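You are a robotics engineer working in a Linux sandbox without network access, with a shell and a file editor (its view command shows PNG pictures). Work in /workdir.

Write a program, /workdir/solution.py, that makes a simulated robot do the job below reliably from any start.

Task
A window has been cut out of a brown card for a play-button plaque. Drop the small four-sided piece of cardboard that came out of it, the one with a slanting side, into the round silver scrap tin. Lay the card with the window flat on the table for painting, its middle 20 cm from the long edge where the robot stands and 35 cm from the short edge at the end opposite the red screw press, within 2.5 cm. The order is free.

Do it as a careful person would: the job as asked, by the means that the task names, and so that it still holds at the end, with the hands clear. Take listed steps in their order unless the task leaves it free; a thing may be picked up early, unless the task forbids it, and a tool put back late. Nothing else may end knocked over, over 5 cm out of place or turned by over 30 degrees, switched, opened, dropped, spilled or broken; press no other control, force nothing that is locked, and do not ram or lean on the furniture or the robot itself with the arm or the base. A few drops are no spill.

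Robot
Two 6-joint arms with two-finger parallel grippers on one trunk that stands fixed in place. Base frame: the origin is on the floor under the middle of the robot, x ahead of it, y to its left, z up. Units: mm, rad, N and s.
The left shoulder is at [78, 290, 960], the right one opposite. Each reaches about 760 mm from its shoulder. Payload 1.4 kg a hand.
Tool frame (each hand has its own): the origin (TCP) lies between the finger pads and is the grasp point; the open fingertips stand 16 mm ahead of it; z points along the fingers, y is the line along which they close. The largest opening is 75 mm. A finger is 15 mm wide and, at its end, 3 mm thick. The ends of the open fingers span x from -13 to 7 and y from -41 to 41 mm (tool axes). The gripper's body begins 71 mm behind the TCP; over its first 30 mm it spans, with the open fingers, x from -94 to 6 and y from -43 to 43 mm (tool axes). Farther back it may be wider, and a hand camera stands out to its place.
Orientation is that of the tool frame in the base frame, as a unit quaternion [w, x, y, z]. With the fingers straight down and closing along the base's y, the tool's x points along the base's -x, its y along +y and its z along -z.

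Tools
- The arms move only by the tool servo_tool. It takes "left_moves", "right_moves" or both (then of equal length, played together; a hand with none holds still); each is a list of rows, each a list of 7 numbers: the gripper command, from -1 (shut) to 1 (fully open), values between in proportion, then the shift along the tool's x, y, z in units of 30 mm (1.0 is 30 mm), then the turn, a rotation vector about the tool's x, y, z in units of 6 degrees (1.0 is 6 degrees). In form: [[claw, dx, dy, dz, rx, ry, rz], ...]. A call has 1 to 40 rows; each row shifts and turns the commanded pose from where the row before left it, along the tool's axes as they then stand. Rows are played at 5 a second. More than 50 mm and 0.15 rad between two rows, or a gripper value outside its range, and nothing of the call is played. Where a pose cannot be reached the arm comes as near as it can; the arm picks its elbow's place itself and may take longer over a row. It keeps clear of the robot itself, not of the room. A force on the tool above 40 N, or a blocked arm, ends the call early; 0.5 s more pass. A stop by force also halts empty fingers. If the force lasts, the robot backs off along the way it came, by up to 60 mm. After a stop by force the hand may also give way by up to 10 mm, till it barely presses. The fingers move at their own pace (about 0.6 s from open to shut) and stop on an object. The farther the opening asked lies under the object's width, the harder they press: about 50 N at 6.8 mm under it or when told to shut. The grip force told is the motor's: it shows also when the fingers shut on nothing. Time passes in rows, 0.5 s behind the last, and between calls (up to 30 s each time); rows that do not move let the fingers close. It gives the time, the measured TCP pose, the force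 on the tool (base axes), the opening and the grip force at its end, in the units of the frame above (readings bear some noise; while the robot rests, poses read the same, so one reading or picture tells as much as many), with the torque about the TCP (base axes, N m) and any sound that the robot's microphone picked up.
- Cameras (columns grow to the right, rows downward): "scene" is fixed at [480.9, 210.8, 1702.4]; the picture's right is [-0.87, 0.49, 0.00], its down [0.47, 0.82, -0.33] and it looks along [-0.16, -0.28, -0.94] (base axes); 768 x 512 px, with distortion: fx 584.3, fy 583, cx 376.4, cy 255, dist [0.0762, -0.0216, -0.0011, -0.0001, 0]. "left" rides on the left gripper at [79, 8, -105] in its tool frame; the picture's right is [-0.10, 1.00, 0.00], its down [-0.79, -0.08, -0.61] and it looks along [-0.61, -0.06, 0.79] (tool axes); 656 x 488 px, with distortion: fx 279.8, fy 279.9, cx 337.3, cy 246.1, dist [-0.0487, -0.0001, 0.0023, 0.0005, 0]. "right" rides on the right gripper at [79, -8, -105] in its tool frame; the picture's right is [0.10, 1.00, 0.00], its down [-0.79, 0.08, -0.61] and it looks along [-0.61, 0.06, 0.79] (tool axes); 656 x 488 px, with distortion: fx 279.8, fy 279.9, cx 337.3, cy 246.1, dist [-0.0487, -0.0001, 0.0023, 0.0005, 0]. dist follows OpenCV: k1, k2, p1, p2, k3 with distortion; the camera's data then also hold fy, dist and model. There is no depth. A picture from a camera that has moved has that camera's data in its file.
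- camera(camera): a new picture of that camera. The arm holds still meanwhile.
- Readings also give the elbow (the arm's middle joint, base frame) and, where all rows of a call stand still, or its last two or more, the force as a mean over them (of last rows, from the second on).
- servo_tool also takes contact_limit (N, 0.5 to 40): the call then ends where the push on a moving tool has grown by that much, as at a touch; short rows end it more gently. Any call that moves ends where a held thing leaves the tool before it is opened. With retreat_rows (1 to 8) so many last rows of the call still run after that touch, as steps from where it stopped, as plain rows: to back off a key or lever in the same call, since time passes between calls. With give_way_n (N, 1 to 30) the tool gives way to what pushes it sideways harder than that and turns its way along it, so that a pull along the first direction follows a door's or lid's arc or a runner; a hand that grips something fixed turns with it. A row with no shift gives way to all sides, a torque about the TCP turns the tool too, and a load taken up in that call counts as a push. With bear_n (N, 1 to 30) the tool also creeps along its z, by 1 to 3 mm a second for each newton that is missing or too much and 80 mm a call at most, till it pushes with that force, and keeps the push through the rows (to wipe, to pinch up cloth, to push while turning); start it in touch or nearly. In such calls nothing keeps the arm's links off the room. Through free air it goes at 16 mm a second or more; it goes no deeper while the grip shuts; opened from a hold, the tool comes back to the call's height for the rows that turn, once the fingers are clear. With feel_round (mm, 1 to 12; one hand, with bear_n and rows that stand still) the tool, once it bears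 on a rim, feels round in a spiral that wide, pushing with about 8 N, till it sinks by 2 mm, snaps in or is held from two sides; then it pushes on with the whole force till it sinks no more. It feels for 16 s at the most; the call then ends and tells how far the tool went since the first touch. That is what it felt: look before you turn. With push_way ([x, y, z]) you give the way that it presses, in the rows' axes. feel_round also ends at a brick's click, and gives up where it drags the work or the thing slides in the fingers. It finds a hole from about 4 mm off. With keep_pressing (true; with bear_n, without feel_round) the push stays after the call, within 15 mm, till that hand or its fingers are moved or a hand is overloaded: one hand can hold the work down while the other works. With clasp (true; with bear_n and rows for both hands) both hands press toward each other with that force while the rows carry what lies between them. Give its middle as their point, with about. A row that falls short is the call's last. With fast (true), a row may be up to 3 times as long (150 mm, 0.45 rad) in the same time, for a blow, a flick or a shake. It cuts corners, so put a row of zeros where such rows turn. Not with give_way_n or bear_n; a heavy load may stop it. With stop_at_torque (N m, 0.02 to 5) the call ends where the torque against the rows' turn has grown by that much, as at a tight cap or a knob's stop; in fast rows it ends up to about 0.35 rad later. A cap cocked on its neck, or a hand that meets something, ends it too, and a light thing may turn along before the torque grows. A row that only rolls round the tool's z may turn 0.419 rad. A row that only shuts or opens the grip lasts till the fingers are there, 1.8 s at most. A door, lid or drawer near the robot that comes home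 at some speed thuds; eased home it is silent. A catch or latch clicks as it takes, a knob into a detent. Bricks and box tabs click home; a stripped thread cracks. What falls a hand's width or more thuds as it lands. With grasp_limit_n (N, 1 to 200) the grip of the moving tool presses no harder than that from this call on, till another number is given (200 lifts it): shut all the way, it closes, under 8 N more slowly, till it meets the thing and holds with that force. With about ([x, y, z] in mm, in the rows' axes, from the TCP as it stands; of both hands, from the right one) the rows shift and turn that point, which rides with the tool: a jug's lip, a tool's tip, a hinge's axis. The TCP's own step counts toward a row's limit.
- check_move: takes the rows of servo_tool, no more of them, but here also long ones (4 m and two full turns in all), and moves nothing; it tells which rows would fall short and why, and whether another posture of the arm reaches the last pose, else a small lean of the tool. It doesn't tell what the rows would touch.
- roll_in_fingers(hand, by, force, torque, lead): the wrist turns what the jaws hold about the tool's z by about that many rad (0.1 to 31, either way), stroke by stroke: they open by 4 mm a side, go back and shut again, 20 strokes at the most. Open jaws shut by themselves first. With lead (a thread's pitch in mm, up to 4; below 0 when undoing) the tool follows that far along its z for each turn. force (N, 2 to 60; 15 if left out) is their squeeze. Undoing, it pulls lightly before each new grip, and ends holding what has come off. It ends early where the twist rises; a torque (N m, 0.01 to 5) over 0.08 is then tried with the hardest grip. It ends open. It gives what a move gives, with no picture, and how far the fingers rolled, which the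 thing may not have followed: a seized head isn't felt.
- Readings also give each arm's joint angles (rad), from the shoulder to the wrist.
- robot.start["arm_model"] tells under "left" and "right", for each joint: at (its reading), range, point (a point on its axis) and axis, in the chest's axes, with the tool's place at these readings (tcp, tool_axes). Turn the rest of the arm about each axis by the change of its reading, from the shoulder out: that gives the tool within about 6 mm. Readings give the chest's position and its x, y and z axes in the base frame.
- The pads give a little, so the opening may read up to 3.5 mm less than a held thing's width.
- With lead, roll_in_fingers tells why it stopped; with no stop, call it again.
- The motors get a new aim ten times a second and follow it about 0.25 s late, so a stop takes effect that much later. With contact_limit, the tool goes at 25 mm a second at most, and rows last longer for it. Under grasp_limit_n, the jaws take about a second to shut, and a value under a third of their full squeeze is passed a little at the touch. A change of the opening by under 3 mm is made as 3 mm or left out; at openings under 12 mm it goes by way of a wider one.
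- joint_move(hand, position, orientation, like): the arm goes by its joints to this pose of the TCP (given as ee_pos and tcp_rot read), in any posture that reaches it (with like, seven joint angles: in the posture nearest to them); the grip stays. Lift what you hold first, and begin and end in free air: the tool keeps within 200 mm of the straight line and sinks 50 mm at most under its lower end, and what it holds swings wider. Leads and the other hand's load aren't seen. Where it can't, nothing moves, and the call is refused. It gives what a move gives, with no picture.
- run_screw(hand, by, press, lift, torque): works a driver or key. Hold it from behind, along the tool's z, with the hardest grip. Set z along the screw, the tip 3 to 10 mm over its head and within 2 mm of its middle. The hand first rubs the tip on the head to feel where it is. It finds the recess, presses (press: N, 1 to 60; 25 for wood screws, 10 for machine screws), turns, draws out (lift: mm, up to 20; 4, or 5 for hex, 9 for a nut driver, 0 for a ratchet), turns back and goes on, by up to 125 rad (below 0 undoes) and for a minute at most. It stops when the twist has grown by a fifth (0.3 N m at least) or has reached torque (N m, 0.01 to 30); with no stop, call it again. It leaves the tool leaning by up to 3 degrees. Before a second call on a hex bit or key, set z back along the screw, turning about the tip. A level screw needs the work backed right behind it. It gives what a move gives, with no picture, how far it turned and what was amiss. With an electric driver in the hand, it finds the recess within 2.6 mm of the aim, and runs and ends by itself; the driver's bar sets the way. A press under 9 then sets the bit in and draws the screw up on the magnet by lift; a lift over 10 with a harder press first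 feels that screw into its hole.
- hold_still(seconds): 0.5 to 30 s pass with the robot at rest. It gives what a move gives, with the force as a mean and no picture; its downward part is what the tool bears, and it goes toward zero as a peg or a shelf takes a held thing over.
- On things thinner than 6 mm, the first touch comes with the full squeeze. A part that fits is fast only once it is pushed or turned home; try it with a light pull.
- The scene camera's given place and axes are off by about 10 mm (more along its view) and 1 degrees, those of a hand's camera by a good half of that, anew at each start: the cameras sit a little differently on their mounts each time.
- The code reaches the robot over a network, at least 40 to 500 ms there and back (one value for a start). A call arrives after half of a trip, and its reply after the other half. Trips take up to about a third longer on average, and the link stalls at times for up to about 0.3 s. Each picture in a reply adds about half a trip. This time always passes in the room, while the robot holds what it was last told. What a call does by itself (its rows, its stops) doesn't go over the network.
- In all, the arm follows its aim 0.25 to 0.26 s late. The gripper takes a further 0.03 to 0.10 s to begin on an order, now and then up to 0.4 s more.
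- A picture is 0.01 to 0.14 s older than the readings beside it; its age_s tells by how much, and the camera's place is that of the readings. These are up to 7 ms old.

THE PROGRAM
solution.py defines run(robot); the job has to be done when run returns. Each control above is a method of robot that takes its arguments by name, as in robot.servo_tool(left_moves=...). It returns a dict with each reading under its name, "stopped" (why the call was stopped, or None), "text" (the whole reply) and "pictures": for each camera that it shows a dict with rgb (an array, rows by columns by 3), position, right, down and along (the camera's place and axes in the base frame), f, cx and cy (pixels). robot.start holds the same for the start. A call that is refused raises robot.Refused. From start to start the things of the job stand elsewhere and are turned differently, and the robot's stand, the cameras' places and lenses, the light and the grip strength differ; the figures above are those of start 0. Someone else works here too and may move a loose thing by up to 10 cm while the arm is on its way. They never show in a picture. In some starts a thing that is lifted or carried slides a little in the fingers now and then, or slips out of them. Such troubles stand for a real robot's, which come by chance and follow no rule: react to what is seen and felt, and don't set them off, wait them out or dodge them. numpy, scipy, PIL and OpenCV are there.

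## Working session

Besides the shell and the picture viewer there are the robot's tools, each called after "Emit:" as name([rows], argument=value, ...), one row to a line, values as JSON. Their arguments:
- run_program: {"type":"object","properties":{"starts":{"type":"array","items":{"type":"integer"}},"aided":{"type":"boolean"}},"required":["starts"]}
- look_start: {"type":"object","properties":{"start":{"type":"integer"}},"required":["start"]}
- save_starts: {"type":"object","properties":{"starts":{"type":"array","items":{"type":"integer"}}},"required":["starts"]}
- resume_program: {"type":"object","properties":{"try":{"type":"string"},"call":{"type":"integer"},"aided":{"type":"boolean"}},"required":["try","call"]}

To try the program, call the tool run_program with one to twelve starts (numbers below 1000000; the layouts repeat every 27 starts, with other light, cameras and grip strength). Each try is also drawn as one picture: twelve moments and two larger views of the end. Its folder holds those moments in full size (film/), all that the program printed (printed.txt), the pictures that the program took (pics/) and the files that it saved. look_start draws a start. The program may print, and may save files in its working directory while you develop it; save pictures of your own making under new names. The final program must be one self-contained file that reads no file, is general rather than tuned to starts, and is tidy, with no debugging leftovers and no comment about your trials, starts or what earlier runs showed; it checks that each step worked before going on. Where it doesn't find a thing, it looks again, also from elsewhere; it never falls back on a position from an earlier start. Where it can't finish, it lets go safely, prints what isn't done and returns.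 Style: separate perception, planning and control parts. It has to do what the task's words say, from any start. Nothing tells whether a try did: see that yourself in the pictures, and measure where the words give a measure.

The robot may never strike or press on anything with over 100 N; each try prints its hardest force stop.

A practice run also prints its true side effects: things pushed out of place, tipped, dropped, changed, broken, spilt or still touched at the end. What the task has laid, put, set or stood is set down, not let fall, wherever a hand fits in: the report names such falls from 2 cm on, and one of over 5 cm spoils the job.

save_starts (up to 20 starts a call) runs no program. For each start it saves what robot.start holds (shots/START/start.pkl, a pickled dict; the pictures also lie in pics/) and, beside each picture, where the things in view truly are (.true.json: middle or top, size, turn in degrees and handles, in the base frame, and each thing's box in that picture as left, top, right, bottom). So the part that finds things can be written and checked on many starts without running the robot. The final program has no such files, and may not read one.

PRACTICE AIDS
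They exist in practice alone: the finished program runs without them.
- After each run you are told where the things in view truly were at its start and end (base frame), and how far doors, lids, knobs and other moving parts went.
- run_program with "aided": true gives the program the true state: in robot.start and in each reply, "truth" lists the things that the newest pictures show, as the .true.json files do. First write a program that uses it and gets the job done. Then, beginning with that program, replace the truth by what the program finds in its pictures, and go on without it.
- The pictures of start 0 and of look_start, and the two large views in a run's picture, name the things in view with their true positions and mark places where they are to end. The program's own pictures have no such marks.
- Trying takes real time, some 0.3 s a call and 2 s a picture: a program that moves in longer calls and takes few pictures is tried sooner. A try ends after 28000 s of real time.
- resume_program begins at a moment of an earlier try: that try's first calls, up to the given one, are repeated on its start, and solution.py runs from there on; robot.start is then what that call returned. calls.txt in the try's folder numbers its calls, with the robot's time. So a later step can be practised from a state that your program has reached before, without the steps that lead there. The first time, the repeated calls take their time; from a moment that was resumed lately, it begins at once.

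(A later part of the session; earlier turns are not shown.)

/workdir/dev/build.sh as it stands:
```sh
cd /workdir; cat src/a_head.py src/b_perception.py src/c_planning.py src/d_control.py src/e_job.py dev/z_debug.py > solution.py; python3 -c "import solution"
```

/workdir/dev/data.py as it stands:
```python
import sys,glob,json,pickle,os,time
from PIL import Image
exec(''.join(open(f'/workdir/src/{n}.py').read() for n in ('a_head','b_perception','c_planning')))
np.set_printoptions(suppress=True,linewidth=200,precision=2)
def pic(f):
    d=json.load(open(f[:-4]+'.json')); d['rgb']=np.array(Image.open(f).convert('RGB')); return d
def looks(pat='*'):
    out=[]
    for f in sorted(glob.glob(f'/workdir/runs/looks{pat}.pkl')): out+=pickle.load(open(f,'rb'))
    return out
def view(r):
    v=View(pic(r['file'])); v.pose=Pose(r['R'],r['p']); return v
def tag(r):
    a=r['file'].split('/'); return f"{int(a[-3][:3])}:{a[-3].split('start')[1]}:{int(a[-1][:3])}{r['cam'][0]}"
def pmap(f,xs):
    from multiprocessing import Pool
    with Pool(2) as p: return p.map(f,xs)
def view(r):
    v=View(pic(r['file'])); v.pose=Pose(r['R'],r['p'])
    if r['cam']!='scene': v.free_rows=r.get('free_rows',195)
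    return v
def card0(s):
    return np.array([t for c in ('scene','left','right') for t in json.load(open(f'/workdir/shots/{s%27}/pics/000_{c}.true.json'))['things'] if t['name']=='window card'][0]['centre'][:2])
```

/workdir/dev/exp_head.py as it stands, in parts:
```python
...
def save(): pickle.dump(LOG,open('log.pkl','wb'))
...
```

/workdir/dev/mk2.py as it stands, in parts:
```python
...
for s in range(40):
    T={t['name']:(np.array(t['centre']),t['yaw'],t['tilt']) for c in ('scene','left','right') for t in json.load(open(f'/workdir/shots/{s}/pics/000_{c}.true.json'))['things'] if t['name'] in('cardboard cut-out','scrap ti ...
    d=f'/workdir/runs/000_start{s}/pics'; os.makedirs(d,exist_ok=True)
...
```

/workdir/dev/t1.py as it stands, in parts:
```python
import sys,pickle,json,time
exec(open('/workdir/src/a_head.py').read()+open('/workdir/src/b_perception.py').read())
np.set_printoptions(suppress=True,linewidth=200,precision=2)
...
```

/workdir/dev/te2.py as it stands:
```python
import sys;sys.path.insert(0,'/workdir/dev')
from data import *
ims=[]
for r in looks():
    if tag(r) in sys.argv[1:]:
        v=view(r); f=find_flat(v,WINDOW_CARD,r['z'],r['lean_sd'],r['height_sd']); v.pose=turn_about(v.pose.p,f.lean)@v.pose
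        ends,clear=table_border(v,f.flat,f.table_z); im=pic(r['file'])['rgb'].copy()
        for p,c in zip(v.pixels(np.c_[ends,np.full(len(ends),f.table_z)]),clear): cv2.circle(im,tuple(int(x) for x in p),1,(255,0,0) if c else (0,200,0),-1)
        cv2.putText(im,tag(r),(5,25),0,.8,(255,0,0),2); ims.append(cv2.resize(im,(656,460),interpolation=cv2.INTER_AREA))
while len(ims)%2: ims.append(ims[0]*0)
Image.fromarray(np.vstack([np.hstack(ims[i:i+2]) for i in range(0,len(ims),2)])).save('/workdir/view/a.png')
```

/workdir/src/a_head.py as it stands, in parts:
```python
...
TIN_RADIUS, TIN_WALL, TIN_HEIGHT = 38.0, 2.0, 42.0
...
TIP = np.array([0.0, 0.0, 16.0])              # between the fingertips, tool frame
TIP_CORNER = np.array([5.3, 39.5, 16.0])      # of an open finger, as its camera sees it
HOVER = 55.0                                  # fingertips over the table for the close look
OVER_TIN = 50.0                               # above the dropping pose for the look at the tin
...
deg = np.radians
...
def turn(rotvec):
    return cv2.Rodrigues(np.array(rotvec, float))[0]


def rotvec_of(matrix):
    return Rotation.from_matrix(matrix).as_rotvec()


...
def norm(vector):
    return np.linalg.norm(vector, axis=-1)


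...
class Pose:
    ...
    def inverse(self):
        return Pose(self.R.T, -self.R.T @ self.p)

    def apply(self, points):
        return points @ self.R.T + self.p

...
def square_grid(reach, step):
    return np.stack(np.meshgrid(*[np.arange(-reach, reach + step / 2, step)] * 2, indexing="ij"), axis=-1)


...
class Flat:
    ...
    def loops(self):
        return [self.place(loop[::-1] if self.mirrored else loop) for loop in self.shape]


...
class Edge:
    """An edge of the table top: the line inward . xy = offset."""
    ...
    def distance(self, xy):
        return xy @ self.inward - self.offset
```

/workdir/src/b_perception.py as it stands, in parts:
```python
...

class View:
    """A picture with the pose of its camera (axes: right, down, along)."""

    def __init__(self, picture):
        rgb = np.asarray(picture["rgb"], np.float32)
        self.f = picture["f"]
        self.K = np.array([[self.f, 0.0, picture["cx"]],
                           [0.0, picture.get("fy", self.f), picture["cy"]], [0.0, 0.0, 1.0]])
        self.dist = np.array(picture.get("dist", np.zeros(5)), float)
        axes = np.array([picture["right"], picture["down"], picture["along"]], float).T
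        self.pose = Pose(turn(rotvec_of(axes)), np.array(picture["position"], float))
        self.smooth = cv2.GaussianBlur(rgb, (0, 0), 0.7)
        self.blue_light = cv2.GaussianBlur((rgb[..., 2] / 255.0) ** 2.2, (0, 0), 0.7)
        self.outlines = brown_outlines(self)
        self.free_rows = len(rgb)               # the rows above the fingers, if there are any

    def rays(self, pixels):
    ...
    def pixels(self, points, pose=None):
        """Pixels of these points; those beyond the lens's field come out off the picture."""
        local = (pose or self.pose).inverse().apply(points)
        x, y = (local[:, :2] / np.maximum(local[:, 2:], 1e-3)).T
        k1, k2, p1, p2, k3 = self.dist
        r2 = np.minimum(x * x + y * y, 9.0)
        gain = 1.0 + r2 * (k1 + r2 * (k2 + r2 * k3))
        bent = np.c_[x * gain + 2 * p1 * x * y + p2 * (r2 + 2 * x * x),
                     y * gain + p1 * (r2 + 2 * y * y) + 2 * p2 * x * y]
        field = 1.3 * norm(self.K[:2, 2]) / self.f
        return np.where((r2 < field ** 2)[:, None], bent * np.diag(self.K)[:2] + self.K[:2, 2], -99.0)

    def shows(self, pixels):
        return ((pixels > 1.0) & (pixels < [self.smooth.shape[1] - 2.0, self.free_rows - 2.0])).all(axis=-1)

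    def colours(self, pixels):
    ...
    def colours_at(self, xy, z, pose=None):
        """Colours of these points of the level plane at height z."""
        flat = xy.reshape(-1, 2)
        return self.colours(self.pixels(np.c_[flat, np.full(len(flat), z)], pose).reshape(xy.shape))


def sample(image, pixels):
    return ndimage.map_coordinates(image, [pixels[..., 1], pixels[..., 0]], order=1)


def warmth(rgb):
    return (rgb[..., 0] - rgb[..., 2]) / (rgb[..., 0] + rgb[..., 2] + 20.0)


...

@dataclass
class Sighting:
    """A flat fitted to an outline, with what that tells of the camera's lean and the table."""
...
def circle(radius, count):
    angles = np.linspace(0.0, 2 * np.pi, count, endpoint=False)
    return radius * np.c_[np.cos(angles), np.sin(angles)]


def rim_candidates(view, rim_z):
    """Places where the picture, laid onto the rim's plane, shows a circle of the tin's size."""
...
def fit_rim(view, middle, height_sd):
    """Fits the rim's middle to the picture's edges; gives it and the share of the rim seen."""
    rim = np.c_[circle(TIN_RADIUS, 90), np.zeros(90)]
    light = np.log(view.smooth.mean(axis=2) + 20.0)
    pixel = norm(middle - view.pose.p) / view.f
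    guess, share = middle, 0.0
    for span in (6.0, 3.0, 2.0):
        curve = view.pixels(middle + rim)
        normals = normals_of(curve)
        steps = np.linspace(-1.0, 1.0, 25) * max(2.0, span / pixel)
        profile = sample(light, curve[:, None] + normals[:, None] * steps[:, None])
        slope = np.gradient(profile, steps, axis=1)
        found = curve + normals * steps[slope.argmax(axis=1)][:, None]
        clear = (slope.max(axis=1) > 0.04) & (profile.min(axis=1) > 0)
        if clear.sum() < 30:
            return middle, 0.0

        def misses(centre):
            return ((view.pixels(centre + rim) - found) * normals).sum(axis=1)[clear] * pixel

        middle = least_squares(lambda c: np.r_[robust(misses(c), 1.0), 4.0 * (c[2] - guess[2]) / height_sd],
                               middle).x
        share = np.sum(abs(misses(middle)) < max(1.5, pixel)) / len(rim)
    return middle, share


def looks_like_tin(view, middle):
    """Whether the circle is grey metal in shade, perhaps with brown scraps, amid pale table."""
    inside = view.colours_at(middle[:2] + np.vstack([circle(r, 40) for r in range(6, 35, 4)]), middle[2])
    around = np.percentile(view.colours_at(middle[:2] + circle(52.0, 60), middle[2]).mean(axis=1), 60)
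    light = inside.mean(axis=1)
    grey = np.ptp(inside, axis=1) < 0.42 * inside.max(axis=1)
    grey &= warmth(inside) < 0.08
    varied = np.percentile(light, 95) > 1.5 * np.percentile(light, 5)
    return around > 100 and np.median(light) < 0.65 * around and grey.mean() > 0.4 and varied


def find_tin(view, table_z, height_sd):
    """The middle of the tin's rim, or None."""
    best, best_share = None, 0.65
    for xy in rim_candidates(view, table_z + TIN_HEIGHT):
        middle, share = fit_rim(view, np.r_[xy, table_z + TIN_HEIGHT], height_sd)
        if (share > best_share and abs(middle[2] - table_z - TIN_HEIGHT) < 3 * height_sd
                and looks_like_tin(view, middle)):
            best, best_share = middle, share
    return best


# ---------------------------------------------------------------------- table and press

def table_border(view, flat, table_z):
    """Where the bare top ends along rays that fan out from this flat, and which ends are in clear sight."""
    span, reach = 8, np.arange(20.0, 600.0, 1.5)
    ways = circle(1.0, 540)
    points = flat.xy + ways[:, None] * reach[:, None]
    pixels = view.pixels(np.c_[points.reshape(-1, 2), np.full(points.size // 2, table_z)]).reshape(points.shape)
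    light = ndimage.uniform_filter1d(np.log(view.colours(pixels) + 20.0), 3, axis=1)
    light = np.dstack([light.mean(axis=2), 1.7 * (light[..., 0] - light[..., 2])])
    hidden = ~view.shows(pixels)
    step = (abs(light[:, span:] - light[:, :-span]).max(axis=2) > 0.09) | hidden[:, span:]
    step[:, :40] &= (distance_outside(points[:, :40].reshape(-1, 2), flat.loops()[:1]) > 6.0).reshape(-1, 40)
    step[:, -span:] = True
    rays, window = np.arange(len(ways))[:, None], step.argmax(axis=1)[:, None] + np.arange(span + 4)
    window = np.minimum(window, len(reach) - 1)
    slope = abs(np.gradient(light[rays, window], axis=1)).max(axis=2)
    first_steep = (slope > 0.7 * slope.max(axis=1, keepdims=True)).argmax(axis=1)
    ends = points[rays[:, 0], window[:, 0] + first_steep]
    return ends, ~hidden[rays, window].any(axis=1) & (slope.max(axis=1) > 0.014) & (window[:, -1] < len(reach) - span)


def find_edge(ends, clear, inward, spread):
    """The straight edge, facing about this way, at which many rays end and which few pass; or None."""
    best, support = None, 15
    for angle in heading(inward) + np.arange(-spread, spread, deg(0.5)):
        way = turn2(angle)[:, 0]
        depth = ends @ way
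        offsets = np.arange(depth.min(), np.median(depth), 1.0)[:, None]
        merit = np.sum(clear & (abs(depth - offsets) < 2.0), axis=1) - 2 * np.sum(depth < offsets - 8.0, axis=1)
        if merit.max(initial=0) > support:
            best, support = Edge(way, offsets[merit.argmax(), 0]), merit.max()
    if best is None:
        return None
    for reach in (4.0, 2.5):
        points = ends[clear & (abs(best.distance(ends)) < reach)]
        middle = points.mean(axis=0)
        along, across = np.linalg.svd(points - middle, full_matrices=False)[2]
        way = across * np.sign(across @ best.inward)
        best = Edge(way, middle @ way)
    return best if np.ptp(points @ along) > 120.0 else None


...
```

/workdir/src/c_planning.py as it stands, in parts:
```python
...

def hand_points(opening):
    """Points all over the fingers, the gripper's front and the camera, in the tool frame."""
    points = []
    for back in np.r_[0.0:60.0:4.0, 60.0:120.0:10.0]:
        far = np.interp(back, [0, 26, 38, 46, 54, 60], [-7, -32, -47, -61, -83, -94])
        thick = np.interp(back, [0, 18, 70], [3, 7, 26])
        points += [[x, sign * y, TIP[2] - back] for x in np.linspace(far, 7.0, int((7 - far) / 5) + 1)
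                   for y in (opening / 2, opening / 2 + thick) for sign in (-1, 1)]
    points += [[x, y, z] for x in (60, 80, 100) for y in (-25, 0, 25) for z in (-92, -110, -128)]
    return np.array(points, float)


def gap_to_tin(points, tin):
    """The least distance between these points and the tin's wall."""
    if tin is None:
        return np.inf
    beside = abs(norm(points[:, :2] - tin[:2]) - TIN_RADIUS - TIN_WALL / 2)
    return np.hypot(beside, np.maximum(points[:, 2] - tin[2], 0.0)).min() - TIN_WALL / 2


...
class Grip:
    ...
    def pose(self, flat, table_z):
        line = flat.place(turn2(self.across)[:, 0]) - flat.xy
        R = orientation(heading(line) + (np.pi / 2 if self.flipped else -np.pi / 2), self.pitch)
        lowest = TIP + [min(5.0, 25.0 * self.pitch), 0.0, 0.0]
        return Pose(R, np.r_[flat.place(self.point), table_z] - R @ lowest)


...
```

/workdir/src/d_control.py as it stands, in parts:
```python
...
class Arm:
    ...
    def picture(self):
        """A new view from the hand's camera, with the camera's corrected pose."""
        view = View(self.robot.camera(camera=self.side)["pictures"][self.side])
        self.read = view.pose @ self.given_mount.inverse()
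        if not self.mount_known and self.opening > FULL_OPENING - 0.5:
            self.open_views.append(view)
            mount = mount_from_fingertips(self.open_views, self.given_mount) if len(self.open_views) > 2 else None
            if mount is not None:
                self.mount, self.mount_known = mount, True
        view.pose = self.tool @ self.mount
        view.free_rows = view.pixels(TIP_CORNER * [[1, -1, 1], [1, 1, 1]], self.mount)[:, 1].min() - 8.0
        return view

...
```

View /workdir/view/a.png

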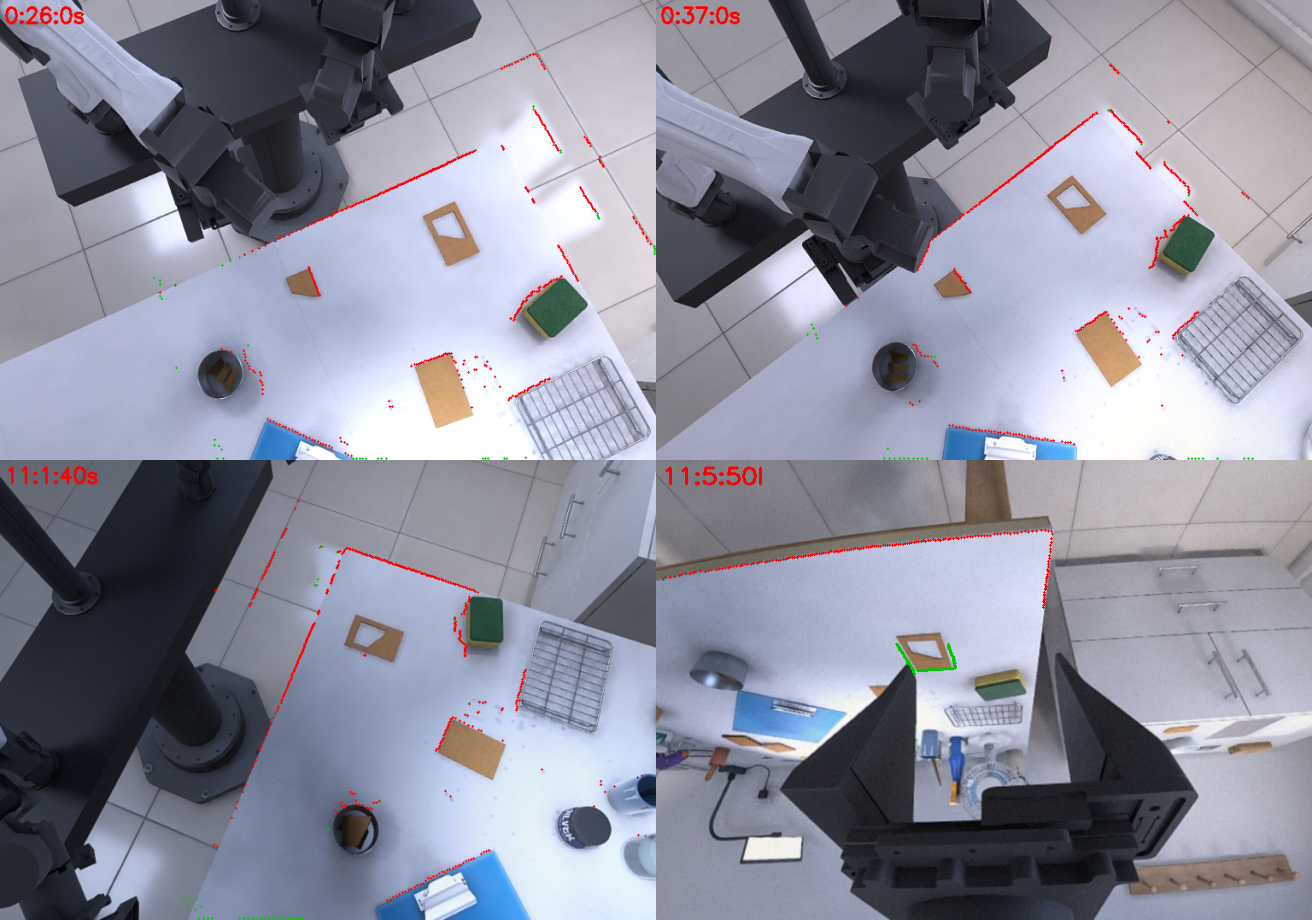

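```bash
cd /workdir && python3 - <<'E'
p='/workdir/src/b_perception.py'; s=open(p).read()
s=s.replace('''    best, support = None, 15
''','''    best, support = None, 25
''')
s=s.replace('''        merit = np.sum(clear & (abs(depth - offsets) < 2.0), axis=1) - 2 * np.sum(depth < offsets - 8.0, axis=1)
        if merit.max(initial=0) > support:
            best, support = Edge(way, offsets[merit.argmax(), 0]), merit.max()
    if best is None:
        return None
''','''        counts = np.sum(clear & (abs(depth - offsets) < 2.0), axis=1)
        if counts.max(initial=0) > support:
            best, support = Edge(way, offsets[counts.argmax(), 0]), counts.max()
    if best is None or np.sum(best.distance(ends) < -8.0) > support:
        return None
''')
s=s.replace('''    return best if np.ptp(points @ along) > 120.0 else None''','''    gaps = np.diff(np.sort(points @ along))
    return best if gaps[gaps < 15.0].sum() > 110.0 else None''')
open(p,'w').write(s)
E
python3 dev/te.py
```

```text
317 long 214 short 95 time 0.09493115647734152
long errs [1.1 2.  2.6] short [  1.1   2.5 327.3]
BAD 0:23:0s cut-out 1312 -2.6 0.2 -327.3
BAD 0:37:0s card 1021 -1.8 -0.0 26.0
no long, scene ['0:4:0s', '0:17:0s', '0:32:0s']
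survey misses [('0:1:0l', False), ('0:5:0l', False), ('0:9:0l', True), ('0:24:0l', True), ('0:32:0l', False), ('11:1:73l', True), ('11:1:86l', True), ('11:1:94l', True), ('11:1:107l', True), ('11:1:112l', True), ('11:5:50l', True), ('11:6:42l', True), ('11:7:69l', True), ('11:8:42l', False), ('11:8:66l', True), ('11:8:92l', True), ('11:8:102l', True), ('11:8:189l', True)]
```

```bash
cd /workdir && python3 dev/te2.py 11:6:42l 11:8:92l 11:8:189l 11:8:102l
```

```text
(no output)
```

View /workdir/view/a.png

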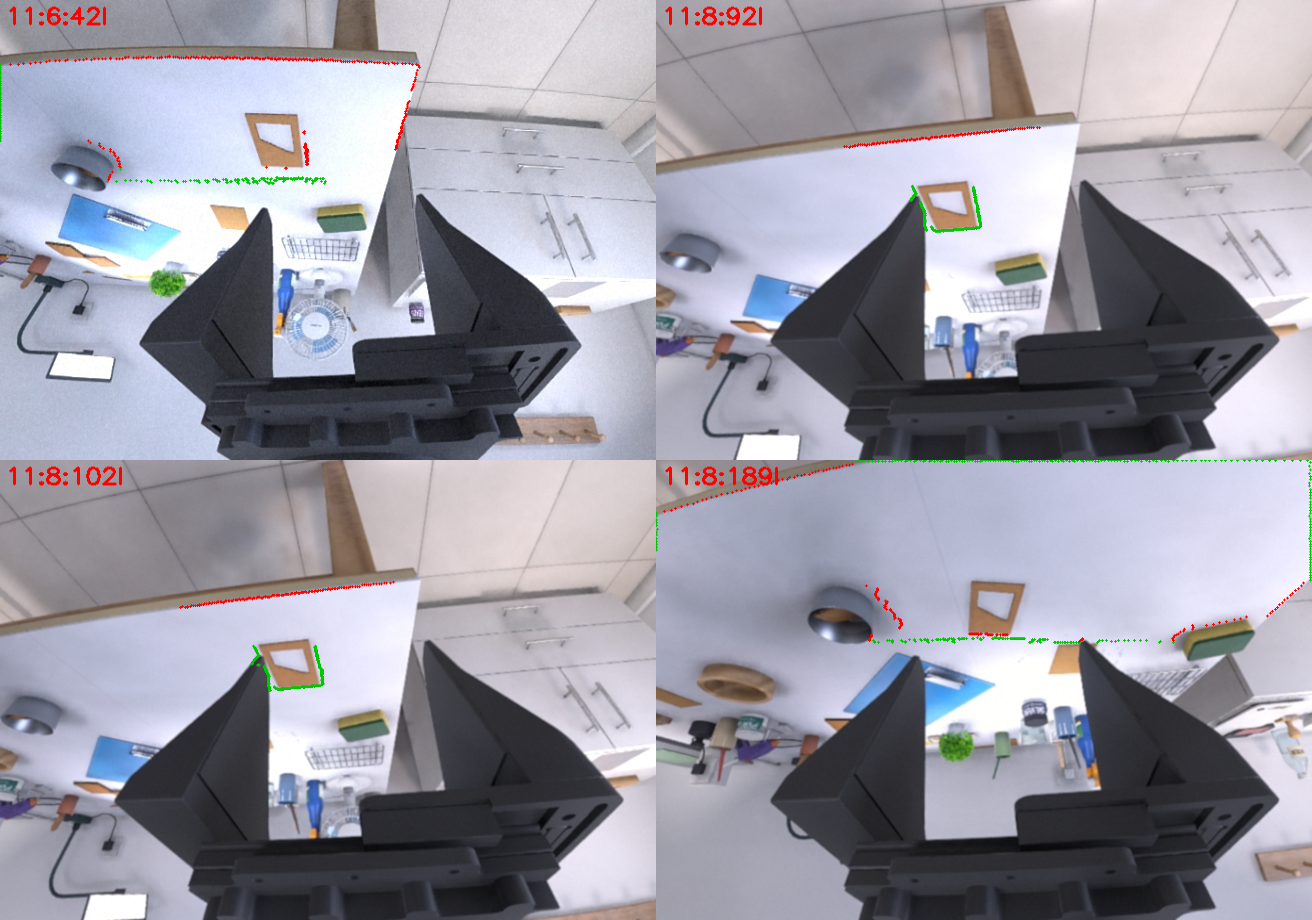

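```bash
cd /workdir && python3 - <<'E'
p='/workdir/src/b_perception.py'; s=open(p).read()
s=s.replace('''        self.free_rows = len(rgb)               # the rows above the fingers, if there are any
''','''        self.free = np.pad(np.ones(np.subtract(rgb.shape[:2], 4), np.uint8), 2)
''')
s=s.replace('''    def shows(self, pixels):
        return ((pixels > 1.0) & (pixels < [self.smooth.shape[1] - 2.0, self.free_rows - 2.0])).all(axis=-1)
''','''    def hide(self, points):
        """Notes that the solid which these points span blocks the view."""
        pixels = self.pixels(points)
        hull = cv2.convexHull(pixels[pixels[:, 0] != OFF_PICTURE].astype(np.int32))
        cv2.fillConvexPoly(self.free, hull, 0)
        cv2.polylines(self.free, [hull], True, 0, 16)

    def shows(self, pixels):
        return sample(self.free, pixels) > 0
''')
s=s.replace("self.K[:2, 2], -99.0)","self.K[:2, 2], OFF_PICTURE)")
s=s.replace('''class View:''','''OFF_PICTURE = -99.0


class View:''')
s=s.replace("flat.loops()[:1]) > 6.0)","flat.loops()[:1]) > 12.0)").replace("step[:, :40]","step[:, :45]").replace("points[:, :40]","points[:, :45]").replace("reshape(-1, 40)","reshape(-1, 45)")
open(p,'w').write(s)
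p='src/d_control.py'; s=open(p).read()
s=s.replace('''        view.free_rows = view.pixels(TIP_CORNER * [[1, -1, 1], [1, 1, 1]], self.mount)[:, 1].min() - 8.0
''','''        for part in (*finger_points(self.opening), BODY_POINTS):
            view.hide(self.tool.apply(part))
''')
open(p,'w').write(s)
p='src/c_planning.py'; s=open(p).read()
old=s[s.index("def hand_points("):s.index("def gap_to_tin(")]
s=s.replace(old,'')
open(p,'w').write(s)
p='src/a_head.py'; s=open(p).read()
s=s.replace('''@dataclass
class Flat:''','''def finger_points(opening):
    """For each finger, points all over it, in the tool frame."""
    points = []
    for back in np.r_[0.0:60.0:4.0, 60.0:120.0:10.0]:
        far = np.interp(back, [0, 26, 38, 46, 54, 60], [-7, -32, -47, -61, -83, -94])
        thick = np.interp(back, [0, 18, 70], [3, 7, 26])
        points += [[x, y, TIP[2] - back] for x in np.linspace(far, 7.0, int((7 - far) / 5) + 1)
                   for y in (opening / 2, opening / 2 + thick)]
    return np.array(points), np.array(points) * [1.0, -1.0, 1.0]


def hand_points(opening):
    return np.vstack([*finger_points(opening), CAMERA_POINTS])


@dataclass
class Flat:''')
s=s.replace('''HOVER = 55.0 ''','''BODY_POINTS = np.array([[x, y, z] for x in (-94, 6) for y in (-43, 43) for z in (-71, -101)], float)
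CAMERA_POINTS = np.array([[x, y, z] for x in (60, 80, 100) for y in (-25, 0, 25)
                          for z in (-92, -110, -128)], float)
HOVER = 55.0 ''')
open(p,'w').write(s)
E
cat >> dev/data.py <<'E'
def view(r):
    v=View(pic(r['file'])); v.pose=Pose(r['R'],r['p'])
    if r['cam']!='scene':
        if 'tool' in r: tool=Pose(*r['tool'])
        else:
            sg=1 if r['cam']=='left' else -1
            ax=np.array([[-0.10*sg,1,0],[-.79,-.08*sg,-.61],[-.61,-.06*sg,.79]]).T
            tool=v.pose@Pose(turn(rotvec_of(ax)),np.array([79,8*sg,-105.])).inverse()
        for part in (*finger_points(r.get('opening',75.)),BODY_POINTS): v.hide(tool.apply(part))
    return v
E
sed -i 's/im=pic(r\[.file.\])\[.rgb.\].copy()/im=pic(r["file"])["rgb"].copy(); im[...,1][v.free==0]+=40/' dev/te2.py; python3 dev/te.py; python3 dev/te2.py 11:6:42l 11:8:92l
```

```text
317 long 257 short 120 time 0.10301348388383065
long errs [1.1 2.  2.6] short [  1.1   2.5 327.3]
BAD 0:23:0s cut-out 1312 -2.6 0.2 -327.3
BAD 0:37:0s card 1021 -1.8 -0.0 26.0
no long, scene ['0:4:0s', '0:17:0s']
survey misses [('0:1:0l', True), ('0:5:0l', True), ('0:24:0l', True), ('0:32:0l', True), ('11:8:42l', True), ('11:8:189l', True)]
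```

View /workdir/view/a.png

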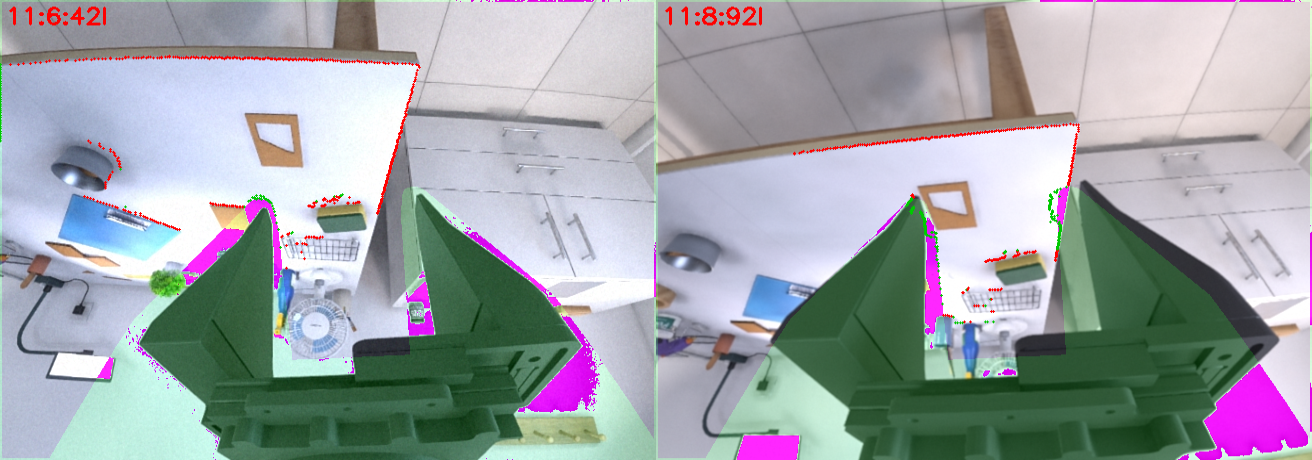

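```bash
cd /workdir && cat > dev/tt.py <<'E'
import os; os.environ['OMP_NUM_THREADS']='1'
import sys;sys.path.insert(0,'/workdir/dev')
from data import *
cv2.setNumThreads(1)
def stats(view,middle):
    inside = view.colours_at(middle[:2] + np.vstack([circle(r, 40) for r in range(6, 35, 4)]), middle[2])
    around = np.percentile(view.colours_at(middle[:2] + circle(52.0, 60), middle[2]).mean(axis=1), 60)
    light = inside.mean(axis=1)
    grey = (np.ptp(inside, axis=1) < 0.42 * inside.max(axis=1))&(warmth(inside) < 0.08)
    warm=warmth(inside)>=0.08
    return np.round([around,np.median(light)/around,grey.mean(),warm.mean(),np.percentile(light, 95)/np.percentile(light, 5)],2)
def one(r):
    v=view(r); t=r['truth'].get('scrap tin')
    if t is None: return []
    t=t[0]+[0,0,21]; vis=v.shows(v.pixels(t+np.c_[circle(38,24),np.zeros(24)])).mean()
    sight=v.pose.p-t; elev=np.degrees(np.arcsin(sight[2]/norm(sight)))
    hs=15. if r['cam']=='scene' else r['height_sd']
    f=find_tin(v,r['z'],hs); tol=45 if r['lean_sd']>deg(.55) else 22
    if f is not None:
        return [('ok' if norm(f[:2]-t[:2])<tol else 'FALSE',tag(r),round(vis,2),round(elev),round(norm(sight)),(f-t).round())]
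    if vis<0.8: return [('none',)]
    c=rim_candidates(v,r['z']+42); d=norm(c-t[:2]) if len(c) else [99]
    info='no candidate'
    if min(d)<tol:
        m,sh=fit_rim(v,np.r_[c[np.argmin(d)],r['z']+42],hs); info=f"{(m-t).round()} share {sh:.2f} {stats(v,m)}"
    return [('miss',tag(r),round(vis,2),round(elev),round(norm(sight)),info)]
R=sum(pmap(one,looks(sys.argv[1] if len(sys.argv)>1 else '*')),[])
from collections import Counter
print(Counter(r[0] for r in R))
for r in R:
    if r[0]=='FALSE' or (r[0]=='miss' and (r[4]<400 or r[1][-1]=='s')): print(*r)
E
python3 dev/tt.py
```

```text
Counter({'ok': 178, 'none': 103, 'miss': 52, 'FALSE': 9})
FALSE 11:1:31r 0.96 6 154 [-34. -20.  -2.]
miss 11:1:40s 1.0 84 864 [ 9.  1. 19.] share 0.99 [120.97   0.37   0.37   0.63   5.19]
FALSE 11:1:49l 1.0 17 710 [243. 191.  -6.]
miss 11:1:52s 1.0 84 864 [ 9.  2. 18.] share 0.99 [122.39   0.37   0.37   0.63   5.18]
FALSE 11:1:55l 1.0 16 701 [11. 58.  4.]
FALSE 11:1:58l 1.0 21 586 [104.   5.  -3.]
miss 11:1:65s 1.0 84 864 [ 9.  2. 18.] share 0.99 [121.56   0.37   0.37   0.63   5.24]
FALSE 11:1:71l 1.0 21 585 [108.  -1.  -4.]
FALSE 11:1:75l 1.0 17 701 [113.   2.   2.]
miss 11:1:78s 1.0 84 864 [ 9.  2. 18.] share 0.99 [122.11   0.37   0.37   0.63   5.21]
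FALSE 11:1:88l 1.0 17 705 [107.   6.   4.]
miss 11:1:91s 1.0 84 864 [ 9.  2. 18.] share 0.99 [122.06   0.37   0.37   0.63   5.24]
FALSE 11:1:101l 1.0 17 702 [167. -58.  -9.]
miss 11:1:104s 1.0 84 864 [ 9.  2. 18.] share 0.99 [122.2    0.37   0.37   0.63   5.23]
miss 11:2:32r 0.92 11 163 [-16.   5.   0.] share 0.52 [182.64   0.45   0.2    0.79   2.26]
miss 11:2:41s 1.0 76 980 [ -1. -12.   4.] share 0.99 [136.87   0.35   0.29   0.71   3.88]
miss 11:3:35r 1.0 18 159 no candidate
miss 11:3:44r 1.0 59 197 [-1. -3.  2.] share 1.00 [187.56   0.36   0.4    0.6    3.49]
FALSE 11:4:31l 0.88 7 146 [  95. -142.   -4.]
miss 11:4:41s 1.0 85 842 [ 0. 20. 22.] share 1.00 [145.3    0.38   0.37   0.63   4.57]
miss 11:5:30r 1.0 6 148 no candidate
miss 11:5:38s 1.0 77 942 [ -3. -12.  -3.] share 1.00 [144.39   0.35   0.4    0.6    2.68]
miss 11:7:33r 1.0 11 141 no candidate
miss 11:7:42s 1.0 67 1387 [-25. -26.  29.] share 0.97 [114.53   0.27   0.38   0.62   3.09]
miss 11:7:54s 1.0 67 1387 [-25. -26.  29.] share 0.96 [114.07   0.27   0.38   0.62   2.99]
miss 11:7:64s 1.0 67 1387 [-25. -26.  29.] share 0.97 [114.16   0.27   0.38   0.62   3.12]
miss 11:7:74s 1.0 67 1387 [-25. -26.  29.] share 0.97 [114.31   0.27   0.38   0.62   3.11]
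miss 11:7:84s 1.0 67 1387 [-25. -26.  29.] share 0.96 [115.01   0.27   0.38   0.62   3.03]
miss 11:8:31r 1.0 25 157 no candidate
miss 11:8:40s 1.0 82 920 [  6. -11.  15.] share 0.98 [128.17   0.4    0.28   0.72   3.1 ]
miss 11:8:64s 1.0 82 920 [  6. -11.  15.] share 0.98 [128.09   0.41   0.28   0.72   3.29]
miss 11:8:87l 1.0 8 320 no candidate
miss 11:8:90s 1.0 82 920 [  6. -11.  15.] share 0.97 [127.5    0.4    0.28   0.72   3.23]
miss 11:8:96l 1.0 8 318 no candidate
miss 11:8:100s 1.0 82 920 [  6. -11.  15.] share 0.97 [128.04   0.41   0.28   0.72   3.21]
miss 11:8:106l 1.0 8 312 no candidate
miss 11:8:117s 1.0 82 920 [  6. -11.  16.] share 0.97 [128.38   0.4    0.28   0.72   3.18]/workdir/dev/tt.py:11: RuntimeWarning: divide by zero encountered in scalar divide
  return np.round([around,np.median(light)/around,grey.mean(),warm.mean(),np.percentile(light, 95)/np.percentile(light, 5)],2)
/workdir/dev/tt.py:11: RuntimeWarning: divide by zero encountered in scalar divide
  return np.round([around,np.median(light)/around,grey.mean(),warm.mean(),np.percentile(light, 95)/np.percentile(light, 5)],2)
```

```bash
cd /workdir && python3 - <<'E'
p='/workdir/src/b_perception.py'; s=open(p).read()
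old=s[s.index("def looks_like_tin("):s.index("# ---------------------------------------------------------------------- table and press")]
new='''def looks_like_tin(view, middle):
    """Whether the circle is grey metal in shade, perhaps with brown scraps, amid pale table."""
    inside = view.colours_at(middle[:2] + np.vstack([circle(r, 40) for r in range(6, 37, 3)]), middle[2])
    around = np.percentile(view.colours_at(middle[:2] + circle(52.0, 60), middle[2]).mean(axis=1), 60)
    light, warm = inside.mean(axis=1), warmth(inside) > 0.08
    grey = ~warm & (np.ptp(inside, axis=1) < 0.42 * inside.max(axis=1))
    varied = np.percentile(light, 95) > 1.5 * np.percentile(light, 5)
    return (around > 90 and np.median(light) < 0.65 * around and varied
            and grey.mean() > 0.1 and (grey | warm).mean() > 0.7)


def find_tin(view, table_z, height_sd):
    """The middle of the tin's rim, or None."""
    rim_z = table_z + TIN_HEIGHT
    close = view.pose.p[2] - rim_z < 130.0
    best, best_share = None, 0.65
    for z in rim_z + np.array([0.0, -4.0, 4.0] if close else [0.0]):
        for xy in rim_candidates(view, z):
            middle, share = fit_rim(view, np.r_[xy, z], height_sd)
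            sight = view.pose.p - middle
            if (share > best_share and abs(middle[2] - rim_z) < 3 * height_sd
                    and sight[2] > 0.33 * norm(sight) and looks_like_tin(view, middle)):
                best, best_share = middle, share
    return best


def broadest_scrap(view, tin):
    """The width of the broadest piece of cardboard that lies well within the tin."""
    cells = square_grid(40.0, 1.0)
    z = tin[2] - TIN_HEIGHT / 2
    colours = view.colours_at(tin[:2] + cells, z)
    to_rim = (tin[2] - z) / (view.pose.p[2] - z) * (view.pose.p[:2] - tin[:2] - cells)
    brown = (warmth(colours) > 0.16) & (norm(cells + to_rim) < TIN_RADIUS) & (norm(cells) < TIN_RADIUS)
    if not brown.any():
        return 0.0
    brown &= colours[..., 0] > 0.6 * np.percentile(colours[brown][:, 0], 90)
    return 2.0 * ndimage.distance_transform_edt(brown)[norm(cells) < 20.0].max()


'''
s=s.replace(old,new)
s=s.replace("rim = np.c_[circle(TIN_RADIUS, 90), np.zeros(90)]","rim = np.c_[circle(TIN_RADIUS + 0.6, 90), np.zeros(90)]")
open(p,'w').write(s)
E
cat > dev/tb.py <<'E'
import os; os.environ['OMP_NUM_THREADS']='1'
import sys;sys.path.insert(0,'/workdir/dev')
from data import *
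cv2.setNumThreads(1)
def one(r):
    if r['cam']=='scene' or r['lean_sd']>deg(1) or 'scrap tin' not in r['truth'] : return []
    v=view(r); t=r['truth']['scrap tin'][0]; c=r['truth']['cardboard cut-out'][0]
    sight=v.pose.p-t; elev=np.degrees(np.arcsin(sight[2]/norm(sight)))
    if norm(sight)>420 or elev<30: return []
    f=find_tin(v,r['z'],r['height_sd'])
    if f is None: return []
    return [(norm(c-t)<25,round(broadest_scrap(v,f)),tag(r),round(elev),round(norm(sight)),round(f[2]-r['z']-42,1),v.colours_at(f[:2]+square_grid(45.,.6),f[2]-21))]
R=sum(pmap(one,looks(sys.argv[1] if len(sys.argv)>1 else '*')),[])
R.sort(key=lambda r:r[:2])
for k in (False,True): print(k,[(r[1],r[2],r[3],r[4]) for r in R if r[0]==k][-10 if not k else 0:][:14])
print('dz',np.mean([r[5] for r in R]),np.std([r[5] for r in R]))
S=[r for r in R if not r[0]][-8:]+[r for r in R if r[0]][:8]
ims=[cv2.putText(np.clip(r[6]*1.4,0,255).astype(np.uint8).copy(),f'{r[1]} {r[2]}',(2,14),0,.45,(255,0,0),1) for r in S]
while len(ims)%8: ims.append(ims[0]*0)
Image.fromarray(np.vstack([np.hstack(ims[i:i+8]) for i in range(0,len(ims),8)])).save('/workdir/view/a.png')
E
python3 dev/tt.py 2>/dev/null; python3 dev/tb.py
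```

```text
Counter({'ok': 187, 'none': 104, 'miss': 50, 'FALSE': 1})
FALSE 0:33:0r 1.0 47 402 [  74. -399.   26.]
miss 11:1:29r 1.0 16 157 [-0. -2. -1.] share 0.78 [197.72   0.43   1.     0.     3.12]
miss 11:1:31r 0.96 6 154 [ 2. -2. -1.] share 0.47 [187.37   0.31   0.26   0.74   9.33]
miss 11:2:32r 0.92 11 163 [-14.   5.  -0.] share 0.50 [180.7    0.45   0.2    0.8    2.11]
miss 11:4:29l 1.0 17 150 [ 7. 11. -5.] share 1.00 [205.46   0.44   1.     0.     3.82]
miss 11:4:31l 0.88 7 146 [-11.   5.  -2.] share 0.66 [192.02   0.39   0.86   0.12   5.67]
miss 11:5:27r 1.0 17 154 [ 0. -1. -5.] share 0.97 [191.89   0.41   1.     0.     3.64]
miss 11:5:30r 1.0 6 148 no candidate
miss 11:6:31r 1.0 9 144 [ 2. -3. -2.] share 0.73 [210.34   0.31   0.69   0.31   7.7 ]
miss 11:7:30r 1.0 21 150 [-0. -1.  7.] share 0.80 [189.41   0.48   1.     0.     3.55]
miss 11:7:33r 1.0 11 141 no candidate
miss 11:8:31r 1.0 25 157 no candidate
miss 11:8:87l 1.0 8 320 no candidate
miss 11:8:96l 1.0 8 318 no candidate
miss 11:8:106l 1.0 8 312 no candidate
False [(12, '11:2:8r', 61, 320), (12, '11:3:18r', 49, 205), (12, '11:4:8l', 58, 326), (12, '11:4:11l', 53, 279), (12, '11:5:8r', 55, 306), (12, '11:6:8r', 60, 324), (12, '11:6:11r', 53, 283), (12, '11:7:8r', 58, 346), (12, '11:7:11r', 38, 356), (12, '11:8:11r', 39, 321)]
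True [(22, '11:8:61r', 46, 378), (26, '11:8:35r', 56, 326), (26, '11:8:37r', 41, 327), (26, '11:8:83r', 49, 362), (27, '11:8:59r', 50, 362), (32, '11:2:38r', 67, 213), (32, '11:6:37r', 67, 210), (32, '11:6:72l', 44, 414), (36, '11:5:36r', 61, 216), (37, '11:1:37r', 49, 236), (37, '11:3:44r', 62, 215), (38, '11:7:40r', 56, 216)]
dz 1.075 2.365888956725475
```

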